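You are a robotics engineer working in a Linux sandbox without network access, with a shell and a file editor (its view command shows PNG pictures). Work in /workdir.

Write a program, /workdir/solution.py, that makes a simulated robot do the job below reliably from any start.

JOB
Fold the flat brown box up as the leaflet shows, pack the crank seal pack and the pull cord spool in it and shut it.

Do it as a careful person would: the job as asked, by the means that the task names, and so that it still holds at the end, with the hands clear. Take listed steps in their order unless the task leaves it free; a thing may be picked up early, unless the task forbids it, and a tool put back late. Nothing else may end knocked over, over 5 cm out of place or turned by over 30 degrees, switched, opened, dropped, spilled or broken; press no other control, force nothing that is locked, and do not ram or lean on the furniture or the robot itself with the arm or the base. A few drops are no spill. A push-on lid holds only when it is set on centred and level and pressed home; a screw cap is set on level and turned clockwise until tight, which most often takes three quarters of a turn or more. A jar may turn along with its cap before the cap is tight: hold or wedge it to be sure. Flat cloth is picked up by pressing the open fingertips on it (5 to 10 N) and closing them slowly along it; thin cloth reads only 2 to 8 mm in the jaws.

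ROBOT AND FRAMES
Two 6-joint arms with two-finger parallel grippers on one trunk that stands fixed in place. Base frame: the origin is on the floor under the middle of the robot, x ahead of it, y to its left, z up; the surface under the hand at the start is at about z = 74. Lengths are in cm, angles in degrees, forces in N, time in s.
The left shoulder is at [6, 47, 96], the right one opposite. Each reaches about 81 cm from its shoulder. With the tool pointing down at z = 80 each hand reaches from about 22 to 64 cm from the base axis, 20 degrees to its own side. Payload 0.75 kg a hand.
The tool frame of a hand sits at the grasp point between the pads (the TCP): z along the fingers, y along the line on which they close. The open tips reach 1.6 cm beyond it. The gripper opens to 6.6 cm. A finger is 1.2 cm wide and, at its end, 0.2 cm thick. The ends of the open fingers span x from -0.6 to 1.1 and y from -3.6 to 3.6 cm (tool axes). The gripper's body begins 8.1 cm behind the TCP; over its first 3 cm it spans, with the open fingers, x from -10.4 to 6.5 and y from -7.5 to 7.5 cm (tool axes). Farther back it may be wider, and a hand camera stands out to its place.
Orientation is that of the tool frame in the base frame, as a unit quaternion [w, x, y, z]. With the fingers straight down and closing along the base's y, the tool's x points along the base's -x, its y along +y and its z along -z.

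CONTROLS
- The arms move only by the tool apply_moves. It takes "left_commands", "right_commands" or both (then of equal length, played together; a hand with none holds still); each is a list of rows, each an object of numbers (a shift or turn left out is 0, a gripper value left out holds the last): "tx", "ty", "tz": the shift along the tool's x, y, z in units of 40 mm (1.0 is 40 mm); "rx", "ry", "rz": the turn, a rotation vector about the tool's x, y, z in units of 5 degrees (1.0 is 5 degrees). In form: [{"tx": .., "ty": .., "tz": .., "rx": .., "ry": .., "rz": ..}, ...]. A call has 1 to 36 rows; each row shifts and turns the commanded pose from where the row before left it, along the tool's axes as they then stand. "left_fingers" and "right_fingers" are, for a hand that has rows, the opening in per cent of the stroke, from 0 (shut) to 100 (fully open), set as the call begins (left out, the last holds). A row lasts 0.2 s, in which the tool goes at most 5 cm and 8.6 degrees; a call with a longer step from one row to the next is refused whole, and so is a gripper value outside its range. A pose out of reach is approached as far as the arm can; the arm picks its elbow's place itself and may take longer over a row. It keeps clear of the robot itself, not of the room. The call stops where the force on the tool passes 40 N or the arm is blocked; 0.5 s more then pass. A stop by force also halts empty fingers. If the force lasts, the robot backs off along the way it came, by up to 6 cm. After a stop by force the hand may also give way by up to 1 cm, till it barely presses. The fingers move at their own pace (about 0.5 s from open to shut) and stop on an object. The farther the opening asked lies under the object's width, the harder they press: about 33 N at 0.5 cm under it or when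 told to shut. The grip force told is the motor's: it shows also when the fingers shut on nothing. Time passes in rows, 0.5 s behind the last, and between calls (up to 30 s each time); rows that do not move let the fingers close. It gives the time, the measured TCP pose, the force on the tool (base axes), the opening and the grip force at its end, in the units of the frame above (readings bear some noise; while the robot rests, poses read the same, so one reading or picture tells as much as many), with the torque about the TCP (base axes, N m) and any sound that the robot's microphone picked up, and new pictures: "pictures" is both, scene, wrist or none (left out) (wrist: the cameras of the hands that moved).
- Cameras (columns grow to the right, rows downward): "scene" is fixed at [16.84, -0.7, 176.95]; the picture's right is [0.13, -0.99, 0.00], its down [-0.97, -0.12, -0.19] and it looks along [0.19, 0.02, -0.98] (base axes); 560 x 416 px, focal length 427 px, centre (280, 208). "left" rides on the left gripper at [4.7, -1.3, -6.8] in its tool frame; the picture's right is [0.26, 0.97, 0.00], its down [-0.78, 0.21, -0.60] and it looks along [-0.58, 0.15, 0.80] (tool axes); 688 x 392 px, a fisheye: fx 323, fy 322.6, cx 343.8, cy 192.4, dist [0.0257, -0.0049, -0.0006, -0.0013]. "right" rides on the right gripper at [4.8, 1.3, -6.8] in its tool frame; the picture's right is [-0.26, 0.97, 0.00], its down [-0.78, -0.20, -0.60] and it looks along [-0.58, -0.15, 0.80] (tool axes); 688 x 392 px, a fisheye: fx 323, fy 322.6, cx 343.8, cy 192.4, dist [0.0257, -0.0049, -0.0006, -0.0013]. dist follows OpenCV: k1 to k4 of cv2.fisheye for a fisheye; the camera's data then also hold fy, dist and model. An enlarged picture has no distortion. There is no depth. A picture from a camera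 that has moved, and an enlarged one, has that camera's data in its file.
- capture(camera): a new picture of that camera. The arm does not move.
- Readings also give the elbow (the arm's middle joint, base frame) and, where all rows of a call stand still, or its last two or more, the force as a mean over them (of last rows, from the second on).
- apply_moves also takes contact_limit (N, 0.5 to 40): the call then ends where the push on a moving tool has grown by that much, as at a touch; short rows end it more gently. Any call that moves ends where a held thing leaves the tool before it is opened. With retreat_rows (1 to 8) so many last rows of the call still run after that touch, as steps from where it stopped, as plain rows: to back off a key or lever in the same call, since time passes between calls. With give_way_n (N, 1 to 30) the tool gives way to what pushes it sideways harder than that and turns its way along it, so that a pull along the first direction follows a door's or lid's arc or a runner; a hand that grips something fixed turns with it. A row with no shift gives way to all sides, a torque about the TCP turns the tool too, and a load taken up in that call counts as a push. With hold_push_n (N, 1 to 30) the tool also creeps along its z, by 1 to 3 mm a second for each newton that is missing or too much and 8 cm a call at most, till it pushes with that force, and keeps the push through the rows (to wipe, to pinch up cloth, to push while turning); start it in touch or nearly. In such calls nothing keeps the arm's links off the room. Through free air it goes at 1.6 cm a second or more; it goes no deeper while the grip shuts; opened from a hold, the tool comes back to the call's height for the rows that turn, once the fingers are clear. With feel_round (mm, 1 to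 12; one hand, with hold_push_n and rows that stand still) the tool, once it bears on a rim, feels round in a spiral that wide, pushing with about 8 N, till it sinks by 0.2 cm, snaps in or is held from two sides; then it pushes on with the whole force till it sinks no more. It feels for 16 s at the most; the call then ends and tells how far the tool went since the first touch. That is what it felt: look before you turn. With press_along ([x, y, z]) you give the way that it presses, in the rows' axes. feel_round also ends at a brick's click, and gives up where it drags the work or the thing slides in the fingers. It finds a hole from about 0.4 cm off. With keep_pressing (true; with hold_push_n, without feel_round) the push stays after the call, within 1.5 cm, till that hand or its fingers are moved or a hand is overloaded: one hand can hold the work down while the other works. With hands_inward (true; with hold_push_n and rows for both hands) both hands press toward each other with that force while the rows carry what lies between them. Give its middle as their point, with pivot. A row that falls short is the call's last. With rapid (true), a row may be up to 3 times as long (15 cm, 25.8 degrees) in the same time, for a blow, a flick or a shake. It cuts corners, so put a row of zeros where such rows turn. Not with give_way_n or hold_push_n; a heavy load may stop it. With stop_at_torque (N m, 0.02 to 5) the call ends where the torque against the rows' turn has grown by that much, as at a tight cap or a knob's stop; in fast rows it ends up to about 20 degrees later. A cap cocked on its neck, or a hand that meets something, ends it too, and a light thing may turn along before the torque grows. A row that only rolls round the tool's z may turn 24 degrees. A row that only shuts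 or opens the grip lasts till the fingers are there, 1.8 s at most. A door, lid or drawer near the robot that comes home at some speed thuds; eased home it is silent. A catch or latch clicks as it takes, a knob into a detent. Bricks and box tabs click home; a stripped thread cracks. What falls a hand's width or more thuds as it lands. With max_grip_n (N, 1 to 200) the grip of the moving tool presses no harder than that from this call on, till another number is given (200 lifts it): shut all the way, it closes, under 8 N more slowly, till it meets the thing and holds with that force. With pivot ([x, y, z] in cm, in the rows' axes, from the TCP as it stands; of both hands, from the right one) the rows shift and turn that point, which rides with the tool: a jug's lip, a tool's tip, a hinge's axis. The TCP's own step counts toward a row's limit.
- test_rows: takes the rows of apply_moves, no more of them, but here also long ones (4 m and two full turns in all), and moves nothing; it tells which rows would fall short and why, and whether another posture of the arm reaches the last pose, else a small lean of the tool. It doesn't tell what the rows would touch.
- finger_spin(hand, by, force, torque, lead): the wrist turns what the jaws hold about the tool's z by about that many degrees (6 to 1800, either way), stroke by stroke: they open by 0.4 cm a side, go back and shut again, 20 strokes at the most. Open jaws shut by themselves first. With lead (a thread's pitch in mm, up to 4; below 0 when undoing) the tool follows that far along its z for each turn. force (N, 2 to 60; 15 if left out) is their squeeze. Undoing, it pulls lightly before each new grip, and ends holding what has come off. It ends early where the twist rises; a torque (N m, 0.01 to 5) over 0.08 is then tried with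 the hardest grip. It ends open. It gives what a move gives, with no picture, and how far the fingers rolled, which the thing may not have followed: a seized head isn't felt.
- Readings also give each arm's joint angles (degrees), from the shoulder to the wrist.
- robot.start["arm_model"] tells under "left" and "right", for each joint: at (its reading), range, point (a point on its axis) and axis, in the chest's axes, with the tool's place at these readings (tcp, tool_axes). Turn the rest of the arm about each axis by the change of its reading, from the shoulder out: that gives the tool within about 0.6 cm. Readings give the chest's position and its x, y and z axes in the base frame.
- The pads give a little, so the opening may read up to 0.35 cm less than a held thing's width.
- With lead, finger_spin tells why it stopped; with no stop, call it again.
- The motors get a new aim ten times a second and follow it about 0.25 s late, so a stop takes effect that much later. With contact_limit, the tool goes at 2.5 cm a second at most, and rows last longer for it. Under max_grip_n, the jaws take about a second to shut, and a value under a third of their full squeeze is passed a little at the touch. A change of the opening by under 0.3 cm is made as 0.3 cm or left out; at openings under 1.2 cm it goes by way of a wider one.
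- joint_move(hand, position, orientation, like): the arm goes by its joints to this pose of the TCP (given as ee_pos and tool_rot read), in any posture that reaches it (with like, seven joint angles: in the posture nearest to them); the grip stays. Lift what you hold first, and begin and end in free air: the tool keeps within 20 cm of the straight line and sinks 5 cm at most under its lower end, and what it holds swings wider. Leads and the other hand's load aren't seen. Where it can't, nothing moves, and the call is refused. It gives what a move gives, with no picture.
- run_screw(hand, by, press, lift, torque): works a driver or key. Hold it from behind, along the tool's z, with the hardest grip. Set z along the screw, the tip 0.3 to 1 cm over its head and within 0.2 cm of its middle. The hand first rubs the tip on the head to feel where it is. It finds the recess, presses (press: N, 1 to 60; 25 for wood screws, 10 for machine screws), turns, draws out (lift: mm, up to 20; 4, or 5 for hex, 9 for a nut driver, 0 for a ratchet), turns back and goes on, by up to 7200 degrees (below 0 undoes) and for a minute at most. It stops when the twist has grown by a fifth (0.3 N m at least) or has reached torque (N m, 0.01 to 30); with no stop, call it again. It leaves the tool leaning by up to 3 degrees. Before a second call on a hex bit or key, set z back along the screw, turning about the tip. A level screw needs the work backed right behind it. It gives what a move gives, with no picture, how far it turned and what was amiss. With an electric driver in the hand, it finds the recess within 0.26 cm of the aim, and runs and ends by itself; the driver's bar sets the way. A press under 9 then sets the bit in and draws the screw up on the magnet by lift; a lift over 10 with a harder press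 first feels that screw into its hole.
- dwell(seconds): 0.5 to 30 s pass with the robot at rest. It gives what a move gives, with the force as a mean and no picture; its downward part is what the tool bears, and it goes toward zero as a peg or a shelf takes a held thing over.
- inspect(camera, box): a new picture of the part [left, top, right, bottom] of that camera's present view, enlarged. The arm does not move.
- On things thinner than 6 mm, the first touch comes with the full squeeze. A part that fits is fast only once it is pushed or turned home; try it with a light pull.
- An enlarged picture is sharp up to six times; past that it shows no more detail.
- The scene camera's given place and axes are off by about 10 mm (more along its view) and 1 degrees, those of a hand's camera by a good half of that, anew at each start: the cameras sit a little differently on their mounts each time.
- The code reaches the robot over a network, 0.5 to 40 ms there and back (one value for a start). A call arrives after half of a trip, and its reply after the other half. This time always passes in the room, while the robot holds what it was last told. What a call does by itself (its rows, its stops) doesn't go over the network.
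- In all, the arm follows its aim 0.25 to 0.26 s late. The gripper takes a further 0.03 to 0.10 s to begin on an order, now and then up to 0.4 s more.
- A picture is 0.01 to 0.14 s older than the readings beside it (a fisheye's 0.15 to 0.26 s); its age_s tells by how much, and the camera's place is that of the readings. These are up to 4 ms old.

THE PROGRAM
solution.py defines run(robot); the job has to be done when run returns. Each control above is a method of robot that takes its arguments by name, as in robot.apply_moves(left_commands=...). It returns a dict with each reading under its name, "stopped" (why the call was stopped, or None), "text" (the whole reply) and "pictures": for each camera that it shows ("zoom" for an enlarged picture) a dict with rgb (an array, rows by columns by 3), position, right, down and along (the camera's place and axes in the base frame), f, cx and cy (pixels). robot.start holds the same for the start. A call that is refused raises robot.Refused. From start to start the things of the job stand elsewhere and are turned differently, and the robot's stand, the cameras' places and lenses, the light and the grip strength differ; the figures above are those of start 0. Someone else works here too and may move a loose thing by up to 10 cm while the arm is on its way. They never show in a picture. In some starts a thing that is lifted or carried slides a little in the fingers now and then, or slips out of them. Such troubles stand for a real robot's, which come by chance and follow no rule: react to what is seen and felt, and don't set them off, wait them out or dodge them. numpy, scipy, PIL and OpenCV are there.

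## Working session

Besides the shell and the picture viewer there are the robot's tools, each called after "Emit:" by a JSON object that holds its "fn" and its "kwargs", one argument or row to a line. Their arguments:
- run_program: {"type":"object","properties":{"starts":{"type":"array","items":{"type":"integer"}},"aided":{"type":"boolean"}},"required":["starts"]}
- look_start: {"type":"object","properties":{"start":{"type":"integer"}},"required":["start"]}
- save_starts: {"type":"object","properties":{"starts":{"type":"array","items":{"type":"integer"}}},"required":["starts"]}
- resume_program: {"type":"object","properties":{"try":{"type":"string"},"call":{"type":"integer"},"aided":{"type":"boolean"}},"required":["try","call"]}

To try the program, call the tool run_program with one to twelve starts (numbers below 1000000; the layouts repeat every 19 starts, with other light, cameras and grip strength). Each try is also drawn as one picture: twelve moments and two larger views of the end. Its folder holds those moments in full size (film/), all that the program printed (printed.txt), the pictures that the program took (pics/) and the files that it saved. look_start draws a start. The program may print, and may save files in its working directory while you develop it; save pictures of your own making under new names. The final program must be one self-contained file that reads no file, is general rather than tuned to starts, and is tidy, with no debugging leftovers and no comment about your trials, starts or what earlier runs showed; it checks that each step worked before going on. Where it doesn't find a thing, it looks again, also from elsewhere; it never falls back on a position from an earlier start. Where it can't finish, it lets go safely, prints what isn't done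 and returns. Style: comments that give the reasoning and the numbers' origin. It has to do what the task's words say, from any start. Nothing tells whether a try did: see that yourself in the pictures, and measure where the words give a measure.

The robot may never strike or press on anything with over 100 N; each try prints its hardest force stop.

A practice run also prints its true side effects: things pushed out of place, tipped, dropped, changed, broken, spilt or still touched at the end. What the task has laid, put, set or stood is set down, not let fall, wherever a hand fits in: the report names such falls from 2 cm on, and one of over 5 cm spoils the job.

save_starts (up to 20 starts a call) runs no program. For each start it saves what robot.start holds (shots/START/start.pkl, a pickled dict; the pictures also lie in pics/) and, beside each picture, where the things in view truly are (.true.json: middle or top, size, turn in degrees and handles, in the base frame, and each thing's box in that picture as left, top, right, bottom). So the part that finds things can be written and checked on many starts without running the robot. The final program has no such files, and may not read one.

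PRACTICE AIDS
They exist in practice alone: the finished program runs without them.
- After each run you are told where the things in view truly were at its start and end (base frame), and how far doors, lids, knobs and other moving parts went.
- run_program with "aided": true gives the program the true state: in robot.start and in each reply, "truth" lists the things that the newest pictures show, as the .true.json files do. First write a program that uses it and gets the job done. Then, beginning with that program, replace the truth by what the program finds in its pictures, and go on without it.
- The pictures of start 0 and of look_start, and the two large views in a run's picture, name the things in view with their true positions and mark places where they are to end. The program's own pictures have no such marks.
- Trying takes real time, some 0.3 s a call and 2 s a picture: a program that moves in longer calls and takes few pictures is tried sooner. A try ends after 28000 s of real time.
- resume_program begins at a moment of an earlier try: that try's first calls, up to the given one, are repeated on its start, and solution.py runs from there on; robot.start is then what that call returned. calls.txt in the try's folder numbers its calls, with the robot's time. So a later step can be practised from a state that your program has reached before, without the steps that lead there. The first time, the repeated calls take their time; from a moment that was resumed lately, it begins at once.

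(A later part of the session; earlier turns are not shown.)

View /workdir/pics/z.png

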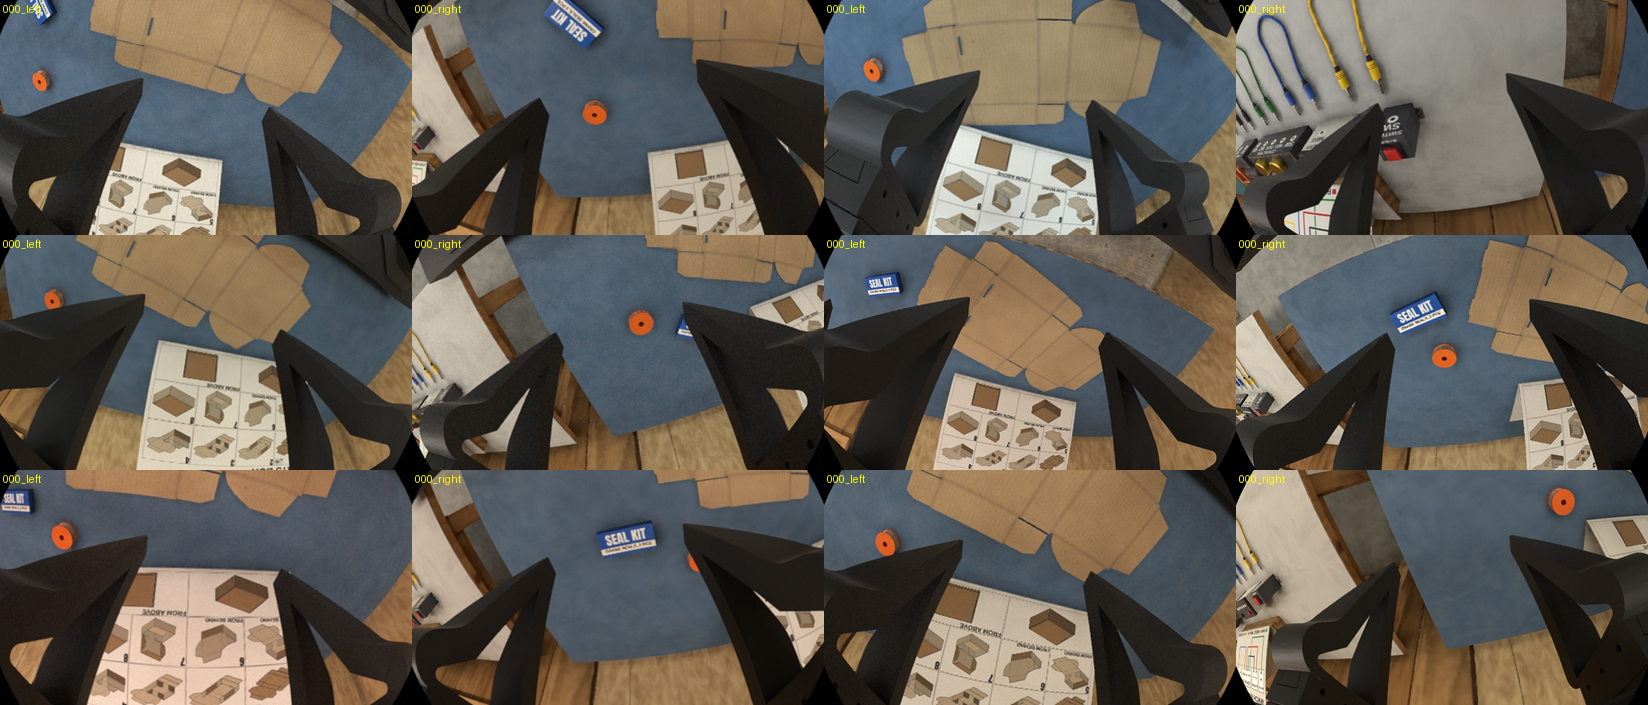

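```bash
cd /workdir && ls . src dev && wc -l src/*.py dev/*.py
```

```text
.:
dev
geo.py
pics
runs
shots
solution.py
src
start0

dev:
__pycache__
c1.py
cal3.pkl
cal4.pkl
core.py
d1.py
dry.py
dyn.py
dyn2.py
hand.py
kin0.py
last.sh
lay.py
lib0.py
mont.py
ops0.py
rect.py
rect2.py
s1.py
t1.py
t2.py
t3.py
t4.py
t5.py
t6.py
t7.py
vis.py
waist.py

src:
__pycache__
a_math.py
b_arm.py
c_cam.py
d_card.py
dev.py
e_room.py
e_scene.py
f_rig.py
    92 src/a_math.py
   184 src/b_arm.py
   136 src/c_cam.py
   172 src/d_card.py
    91 src/dev.py
    95 src/e_room.py
   137 src/e_scene.py
   123 src/f_rig.py
    10 dev/c1.py
   100 dev/core.py
    18 dev/d1.py
    29 dev/dry.py
    18 dev/dyn.py
    22 dev/dyn2.py
    15 dev/hand.py
    22 dev/kin0.py
    14 dev/lay.py
    46 dev/lib0.py
    11 dev/mont.py
   390 dev/ops0.py
    26 dev/rect.py
    15 dev/rect2.py
    20 dev/s1.py
    13 dev/t1.py
    34 dev/t2.py
    53 dev/t3.py
     9 dev/t4.py
    11 dev/t5.py
    11 dev/t6.py
    10 dev/t7.py
    68 dev/vis.py
     4 dev/waist.py
  1999 total
```

```bash
cd /workdir && cat src/a_math.py src/b_arm.py src/c_cam.py
```

```text
import time

import cv2
import numpy as np
from scipy.ndimage import map_coordinates
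from scipy.spatial.distance import cdist
from scipy.spatial.transform import Rotation


class Trouble(Exception):
    """A step cannot be done; the message says which."""


# ---------------------------------------------------------------- geometry

def vec(*a):
    return np.array(a if len(a) > 1 else a[0], float)


def norm(v):
    return float(np.linalg.norm(v))


def unit(v):
    return vec(v) / norm(v)


def sind(a):
    return np.sin(np.radians(a))


def cosd(a):
    return np.cos(np.radians(a))


def atan2d(y, x):
    return np.degrees(np.arctan2(y, x))


def rot(v):
    """Matrix of a rotation vector given in degrees."""
    return Rotation.from_rotvec(np.radians(v)).as_matrix()


def rotvec(R):
    return np.degrees(Rotation.from_matrix(R).as_rotvec())


def rot_x(a):
    c, s = cosd(a), sind(a)
    return np.array([[1, 0, 0], [0, c, -s], [0, s, c]])


def rot_y(a):
    c, s = cosd(a), sind(a)
    return np.array([[c, 0, s], [0, 1, 0], [-s, 0, c]])


def rot_z(a):
    c, s = cosd(a), sind(a)
    return np.array([[c, -s, 0], [s, c, 0], [0, 0, 1]])


def axes(z, y):
    """Tool orientation with the fingers along z, closing as nearly along y as that allows."""
    z = unit(z)
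    y = unit(vec(y) - z * (vec(y) @ z))
    return np.c_[np.cross(y, z), y, z]


def nudge(pose, x):
    """A pose (place, axes) shifted by x[:3] and turned about its own origin by x[3:]."""
    return pose[0] + x[:3], rot(x[3:6]) @ pose[1]


def compose(a, b):
    return a[0] + a[1] @ b[0], a[1] @ b[1]


def invert(a):
    return -a[1].T @ a[0], a[1].T


def jacobian(f, x, step=1e-3):
    r = f(x)
    return r, np.array([(f(x + step * e) - r) / step for e in np.eye(len(x))]).T


HANDS = ("left", "right")
OTHER = {"left": "right", "right": "left"}
TABLE = 74.0
DOWN = np.diag([-1.0, 1.0, -1.0])
from a_math import *  #dev


# ---------------------------------------------------------------- the arms

# Links as robot.start["arm_model"] gives them with all joints at zero (cm).
UPPER_ARM, FOREARM, HAND = vec(5.955, 0, 30), 30.0, 19.97
JOINT_LOW, JOINT_HIGH = vec(-175, -104, 2, -175, -105, -175), vec(175, 70, 178, 175, 126, 175)
# A joint stops short of its aim by its friction, and sags by a bias that differs from day to
# day (degrees, at 7 N m on the shoulder; both grow with that load, see Arm.expected_lag).
JOINT_FRICTION, JOINT_BIAS = vec(0.13, 1.06, 0.37, 0.13, 0.24, 0.2), vec(0.06, 0.3, 0, -0.27, 0.08, 0.2)
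# N m per degree, from pressing on the table.
JOINT_STIFFNESS = vec(2.5, 4.8, 3.3, 1.5, 3.0, 1.0)
# Middle of the shut fingers' end, in the tool frame.
TIP = vec(0.41, 0, 1.6)


class Arm:
    """One arm: kinematics, the errors of its readings, and the lag of its soft joints.

    "Motor" angles are those that the robot reads and aims at; "true" ones differ from
    them by offsets that are measured with the hand's camera (see Scene.calibrate).
    """

    def __init__(self, name, start):
        self.name = name
        self.side = 1 if name == "left" else -1
        self.shoulder = vec(start["chest position"]) + vec(start["arm_model"][name]["point"][1])
        # The left arm counts its three roll joints the other way round.
        self.signs = vec(-1, 1, 1, -1, 1, -1) if name == "left" else np.ones(6)
        self.errors = np.zeros(len(ERROR_SPREAD))
        self.bias, self.bias_count = JOINT_BIAS.copy(), np.ones(6)
        self.read(start)
        self.resync()
        # Out of the other hand's way and of the fixed camera's view.
        self.rest = self.ik((vec(30, 36 * self.side, 108), DOWN))

    def chain(self, q):
        """Elbow, wrist centre and tool axes at joint angles q."""
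        waist = rot_z(q[0])
        fore = waist @ rot_y(q[1] + q[2])
        elbow = self.shoulder + waist @ rot_y(q[1]) @ UPPER_ARM
        return elbow, elbow + fore[:, 2] * FOREARM, fore @ rot_z(q[3]) @ rot_y(q[4]) @ rot_z(q[5])

    def fk(self, q):
        _, wrist, R = self.chain(q)
        return wrist + R[:, 2] * HAND, R

    def ik(self, pose, near=None):
        """Joint angles (elbow up, wrist bent forward) for a TCP pose; None if too far."""
        p, R = pose
        w = p - R[:, 2] * HAND - self.shoulder
        reach, upper = np.hypot(w[0], w[1]), norm(UPPER_ARM)
        kink = atan2d(UPPER_ARM[0], UPPER_ARM[2])
        c = (w @ w - upper ** 2 - FOREARM ** 2) / (2 * upper * FOREARM)
        if abs(c) > 1:
            return None
        bend = np.degrees(np.arccos(c))
        waist, elbow = atan2d(w[1], w[0]), bend + kink
        shoulder = atan2d(reach, w[2]) - atan2d(FOREARM * sind(bend), upper + FOREARM * c) - kink
        M = (rot_z(waist) @ rot_y(shoulder + elbow)).T @ R
        q = vec(waist, shoulder, elbow, atan2d(M[1, 2], M[0, 2]),
                np.degrees(np.arccos(np.clip(M[2, 2], -1, 1))), atan2d(M[2, 1], -M[2, 0]))
        if near is not None:
            q[3::2] += 360 * np.round((near[3::2] - q[3::2]) / 360)
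        return q

    def load(self, q):
        """Rough gravity torque on the shoulder, N m (three lumped links of under 1 kg)."""
        elbow, wrist, R = self.chain(q)
        out = vec(cosd(q[0]), sind(q[0]), 0)
        moment = 0.95 * elbow + 1.35 * wrist + 7.2 * R[:, 2] - 2.3 * self.shoulder
        return max(0.098 * moment @ out, 2.5)

    def offsets(self, q, errors=None):
        e = self.errors if errors is None else errors
        return e[:6] + vec(0, e[12] * (self.load(q) - 8), 0, 0, 0, 0)

    def true_pose(self, q=None, errors=None):
        q = self.q if q is None else q
        return self.fk(q + self.offsets(q, errors))

    def mount(self, errors=None):
        """The camera's pose in the tool frame."""
        e = self.errors if errors is None else errors
        s = self.side
        nominal = axes((-0.5767, 0.1529 * s, 0.8025), (-0.7758, 0.2053 * s, -0.5966))
        return nudge((vec(4.75, -1.26 * s, -6.76), nominal), e[6:12])

    def camera_pose(self, q=None, errors=None):
        return compose(self.true_pose(q, errors), self.mount(errors))

    def motor_angles(self, pose, near=None):
        """Motor angles that put the TCP truly at the pose; None where the joints can't."""
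        q = self.ik(pose, near)
        if q is None:
            return None
        q = q - self.offsets(q)
        # Keep off the joint limits, the stretched elbow and the straight wrist.
        if np.any(q < JOINT_LOW + 3) or np.any(q > JOINT_HIGH - 3) or q[2] < 22 or q[4] < 8:
            return None
        return q

    def read(self, reply):
        n = self.name
        w, x, y, z = reply[n + "_tool_rot"]
        self.read_pose = vec(reply[n + "_ee_pos"]), Rotation.from_quat([x, y, z, w]).as_matrix()
        self.q = vec(reply[n + "_joint angles"])[[0, 1, 3, 4, 5, 6]] * self.signs
        # The pose is read more finely than the angles (0.1 mm against 0.1 degree).
        fine = self.ik(self.read_pose, self.q)
        if fine is not None and np.abs(fine - self.q).max() < 1:
            self.q = (self.q + fine) / 2
        self.force = vec(reply[n + "_contact_force"])
        self.opening = reply[n + "_opening"]

    def resync(self):
        """The robot's commanded pose has become the measured one (start, or after a stop)."""
        self.command, self.goal, self.aim = self.read_pose, self.q.copy(), self.q.copy()
        self.heading, self.push, self.pushed = np.zeros(6), np.zeros(3), self.q.copy()

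    def expected_lag(self, q):
        """Where the joints come to rest against their aim, in free air."""
        extra = vec(0, self.load(q) - 7, 0, 0, 0, 0)
        return self.bias + 0.155 * extra - self.heading * (JOINT_FRICTION + 0.08 * extra)

    def learn_lag(self, moved):
        """After a move through free air, update the bias of the joints that moved clearly."""
        clear = (np.abs(moved) > 1.5) & (np.abs(self.heading) == 1)
        self.bias_count = np.minimum(self.bias_count + clear, 6)
        self.bias += clear * (self.q - self.aim - self.expected_lag(self.q)) / self.bias_count

    def yielding(self, q, force):
        """How far beyond q the joints have to be aimed for the fingertips to push with this force."""
        def tips(x):
            p, R = self.fk(x)
            return p + R @ TIP
        return force @ jacobian(tips, q)[1] * np.degrees(0.01) / JOINT_STIFFNESS

    def rows(self, path):
        """apply_moves rows for a list of (motor angles, push), aimed ahead by the joints' lag."""
        out = []
        p, R = self.command
        for q, push in path:
            pushed = q + self.yielding(q, push) if push.any() else q
            self.heading = np.clip(self.heading + (pushed - self.pushed) / 0.1, -1, 1)
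            self.goal, self.push, self.pushed, self.aim = q, push, pushed, pushed - self.expected_lag(q)
            p1, R1 = self.fk(self.aim)
            shift, turn = R.T @ (p1 - p), rotvec(R.T @ R1)
            # A row may go 5 cm and 8.6 degrees; the rest is made up in the next one.
            k = min(1, 4.9 / max(norm(shift), 1e-9), 8.4 / max(norm(turn), 1e-9))
            shift, turn = k * shift, k * turn
            values = np.r_[shift / 4, turn / 5]
            out.append({key: float(v) for key, v in zip(("tx", "ty", "tz", "rx", "ry", "rz"), values)})
            p, R = p + R @ shift, R @ rot(turn)
        self.command = p, R
        return out

    def straight(self, q, pose, speed, turn=7.0):
        """Motor angles, one a row, from q to a true pose; the fingertips go in a straight line."""
        p0, R0 = self.true_pose(q)
        t0, t1 = p0 + R0 @ TIP, pose[0] + pose[1] @ TIP
        d = rotvec(R0.T @ pose[1])
        n = max(1, int(np.ceil(max(norm(t1 - t0) / speed, norm(d) / turn) - 1e-3)))
        path = []
        for i in range(1, n + 1):
            R = R0 @ rot(d * i / n)
            q = self.motor_angles((t0 + (t1 - t0) * i / n - R @ TIP, R), q)
            if q is None:
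                raise Trouble(f"the {self.name} hand cannot reach {np.round(pose[0], 1)} {self.ik(pose)}")
            path.append(q)
        return path

    def sweep(self, q0, q1, speed=4.0, turn=7.5):
        """Motor angles, one a row, that go evenly in every joint from q0 to q1."""
        poses = [self.fk(q0 + (q1 - q0) * t) for t in np.linspace(0, 1, 7)]
        pace = max(max(norm(a[0] - b[0]) / speed, norm(rotvec(a[1].T @ b[1])) / turn)
                   for a, b in zip(poses, poses[1:]))
        n = max(1, int(np.ceil(6 * pace)))
        return [(q0 + (q1 - q0) * i / n, np.zeros(3)) for i in range(1, n + 1)]


# Expected size of an arm's errors: six joint offsets (degrees; the task gives 2 to 6 for the
# tool), the camera's shift (cm) and turn on its mount, and the shoulder's sag per N m.
ERROR_SPREAD = vec(1.5, 1.5, 1.5, 4, 3, 4, 0.5, 0.5, 0.6, 0.4, 0.4, 0.4, 0.1)
from b_arm import *  #dev


# ---------------------------------------------------------------- pictures

class Picture:
    """A picture with its lens model and the colour measure that tells card from the table."""

    def __init__(self, data):
        self.pose = vec(data["position"]), axes(data["along"], data["down"])
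        self.f = vec(data["f"], data.get("fy", data["f"]))
        self.c = vec(data["cx"], data["cy"]) - 0.5
        self.fisheye = data["dist"] if data.get("model") == "fisheye" else None
        self.rgb = cv2.GaussianBlur(np.asarray(data["rgb"], np.float32), (0, 0), 0.7)
        self.light = self.rgb.sum(2)
        self.red_blue = self.rgb[..., 0] - self.rgb[..., 2]
        # About +0.2 on brown card, -0.2 on the blue table, near 0 on grey, white and black.
        self.warmth = self.red_blue / (self.light + 30)

    def project(self, points, pose=None):
        p, R = pose or self.pose
        d = (points - p) @ R
        if self.fisheye is None:
            return self.c + self.f * d[..., :2] / np.maximum(d[..., 2:], 1e-3)
        r = np.maximum(np.hypot(d[..., 0], d[..., 1]), 1e-9)
        t = np.minimum(np.arctan2(r, d[..., 2]), 1.6)
        return self.c + self.f * d[..., :2] * (t * self.stretch(t) / r)[..., None]

    def stretch(self, t):
        k, t2 = self.fisheye, t * t
        return 1 + t2 * (k[0] + t2 * (k[1] + t2 * (k[2] + t2 * k[3])))

    def on_plane(self, pixels, z, pose=None):
        """Where the rays through these pixels meet the level plane at height z."""
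        p, R = pose or self.pose
        m = (np.asarray(pixels, float) - self.c) / self.f
        if self.fisheye is not None:
            r = np.maximum(np.linalg.norm(m, axis=-1, keepdims=True), 1e-9)
            t = r
            for _ in range(6):
                t = r / self.stretch(t)
            m = m * np.tan(np.minimum(t, 1.5)) / r
        d = np.concatenate([m, np.ones_like(m[..., :1])], -1) @ R.T
        return p + d * ((z - p[2]) / np.minimum(d[..., 2:], -1e-3))

    @staticmethod
    def sample(image, pixels, outside=np.nan):
        return map_coordinates(image, [pixels[..., 1], pixels[..., 0]], order=1, cval=outside)

    def across(self, points, along, outward, pose):
        """Pixels of edge points, and the edges' unit normals in the picture."""
        x = self.project(points, pose)
        t = self.project(points + 0.05 * along, pose) - x
        n = np.c_[t[:, 1], -t[:, 0]] / (np.linalg.norm(t, axis=1)[:, None] + 1e-9)
        side = ((self.project(points + 0.05 * outward, pose) - x) * n).sum(1)
        return x, n * np.where(side < 0, -1, 1)[:, None]

    def find_steps(self, x, n, reach, score, value):
        """Search along the normals for the best-scoring step; place it by the fall of `value`.

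        score(inside, before, after, outside) gets sample positions 2.5 and 1 px to either side.
        Returns which points have a step, and its pixels.
        """
        s = np.arange(-reach - 2.5, reach + 2.51, 0.5)
        line = x[:, None] + s[None, :, None] * n[:, None]
        g = np.nan_to_num(score(line))
        s = s[5:-5]
        best = (g * np.exp(-0.5 * (s / reach) ** 2)).argmax(1)
        v = np.nan_to_num(self.sample(value, line))
        window = np.abs(np.arange(len(s))[None] - best[:, None]) <= 4
        fall = (np.maximum(v[:, 4:-6] - v[:, 6:-4], 0) * window) ** 2
        shift = (fall * s).sum(1) / (fall.sum(1) + 1e-9)
        return g[np.arange(len(x)), best] > 0, x + shift[:, None] * n

    def card_edges(self, x, n, reach):
        """Steps from card (inside) to table (outside)."""
        def score(line):
            w = self.sample(self.warmth, line)
            fall = w[:, 3:-7] - w[:, 7:-3]
            return fall * (fall > 0.06) * (w[:, :-10] > 0.1) * (w[:, 10:] < -0.03)
        return self.find_steps(x, n, reach, score, self.red_blue)

    def dark_edges(self, x, n, reach):
        """Steps from a black finger (inside) to anything lighter."""
        def score(line):
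            v = np.log(self.sample(self.light, line) + 20)
            rise = v[:, 8:-2] - v[:, 2:-8]
            return rise * (rise > 0.3)
        return self.find_steps(x, n, reach, score, -self.light)


def robust_step(residuals, J, scale):
    """Normal equations of pixel residuals, with those far beyond `scale` played down.

    Neighbouring edge points err alike, so three of them count as one.
    """
    w = 1 / (scale ** 2 + residuals ** 2) / 3
    return J.T @ (J * w[:, None]), J.T @ (w * residuals)


def finger_edges(opening):
    """Points on the three straight edges by which the hand's camera sees each fingertip.

    Measured on the fingers: the end runs from x = -0.08 to 0.9 at z = 1.6; going back, the
    pad's far edge leaves it with slopes 0.353 (x) and 0.096 (y), the back's near edge with
    0.208 and 0.41.
    """
    edges = [((-0.08, 0, 1.6), (-0.353, 0.096, -1), (-1, 0, 0), np.linspace(0.3, 5, 12)),
             ((-0.08, 0, 1.6), (1, 0, 0), (0, 0, 1), np.linspace(0.2, 0.8, 5)),
             ((0.896, 0.256, 1.6), (0.208, 0.41, -1), (1, 1, 0), np.linspace(0.3, 3.2, 10))]
    rows = np.array([[(vec(a) + vec(0, opening / 2, 0) + t * vec(d)) * (1, s, 1),
                      unit(d) * (1, s, 1), vec(out) * (1, s, 1)]
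                     for s in (1, -1) for a, d, out, ts in edges for t in ts])
    return rows[:, 0], rows[:, 1], rows[:, 2]


def fit_mount(picture, arm):
    """The camera's error on its mount, from the open fingers in its picture.

    Returns the six errors and their information matrix, or None if the fingers don't stand out.
    """
    points, along, outward = finger_edges(arm.opening)
    nominal = arm.mount(np.zeros(len(ERROR_SPREAD)))
    prior = np.diag(1 / ERROR_SPREAD[6:12] ** 2)
    seeds = [arm.errors[6:12]] + [np.r_[s * e, 0, 0, 0] for e in np.diag([0.6, 0.6, 1.0]) for s in (1, -1)]
    for x in seeds:
        for reach in (30, 30, 15, 8, 4, 3):
            pixels, n = picture.across(points, along, outward, nudge(nominal, x))
            good, seen = picture.dark_edges(pixels, n, reach)
            for _ in range(3):
                r, J = jacobian(lambda e: ((picture.project(points, nudge(nominal, e)) - seen) * n).sum(1)[good], x)
                H, g = robust_step(r, J, max(0.4, reach / 5))
                x = x - np.linalg.solve(H + prior, g + prior @ x)
        if (np.abs(r) < 1).sum() >= 0.8 * len(points):
            return x, H
    return None
```

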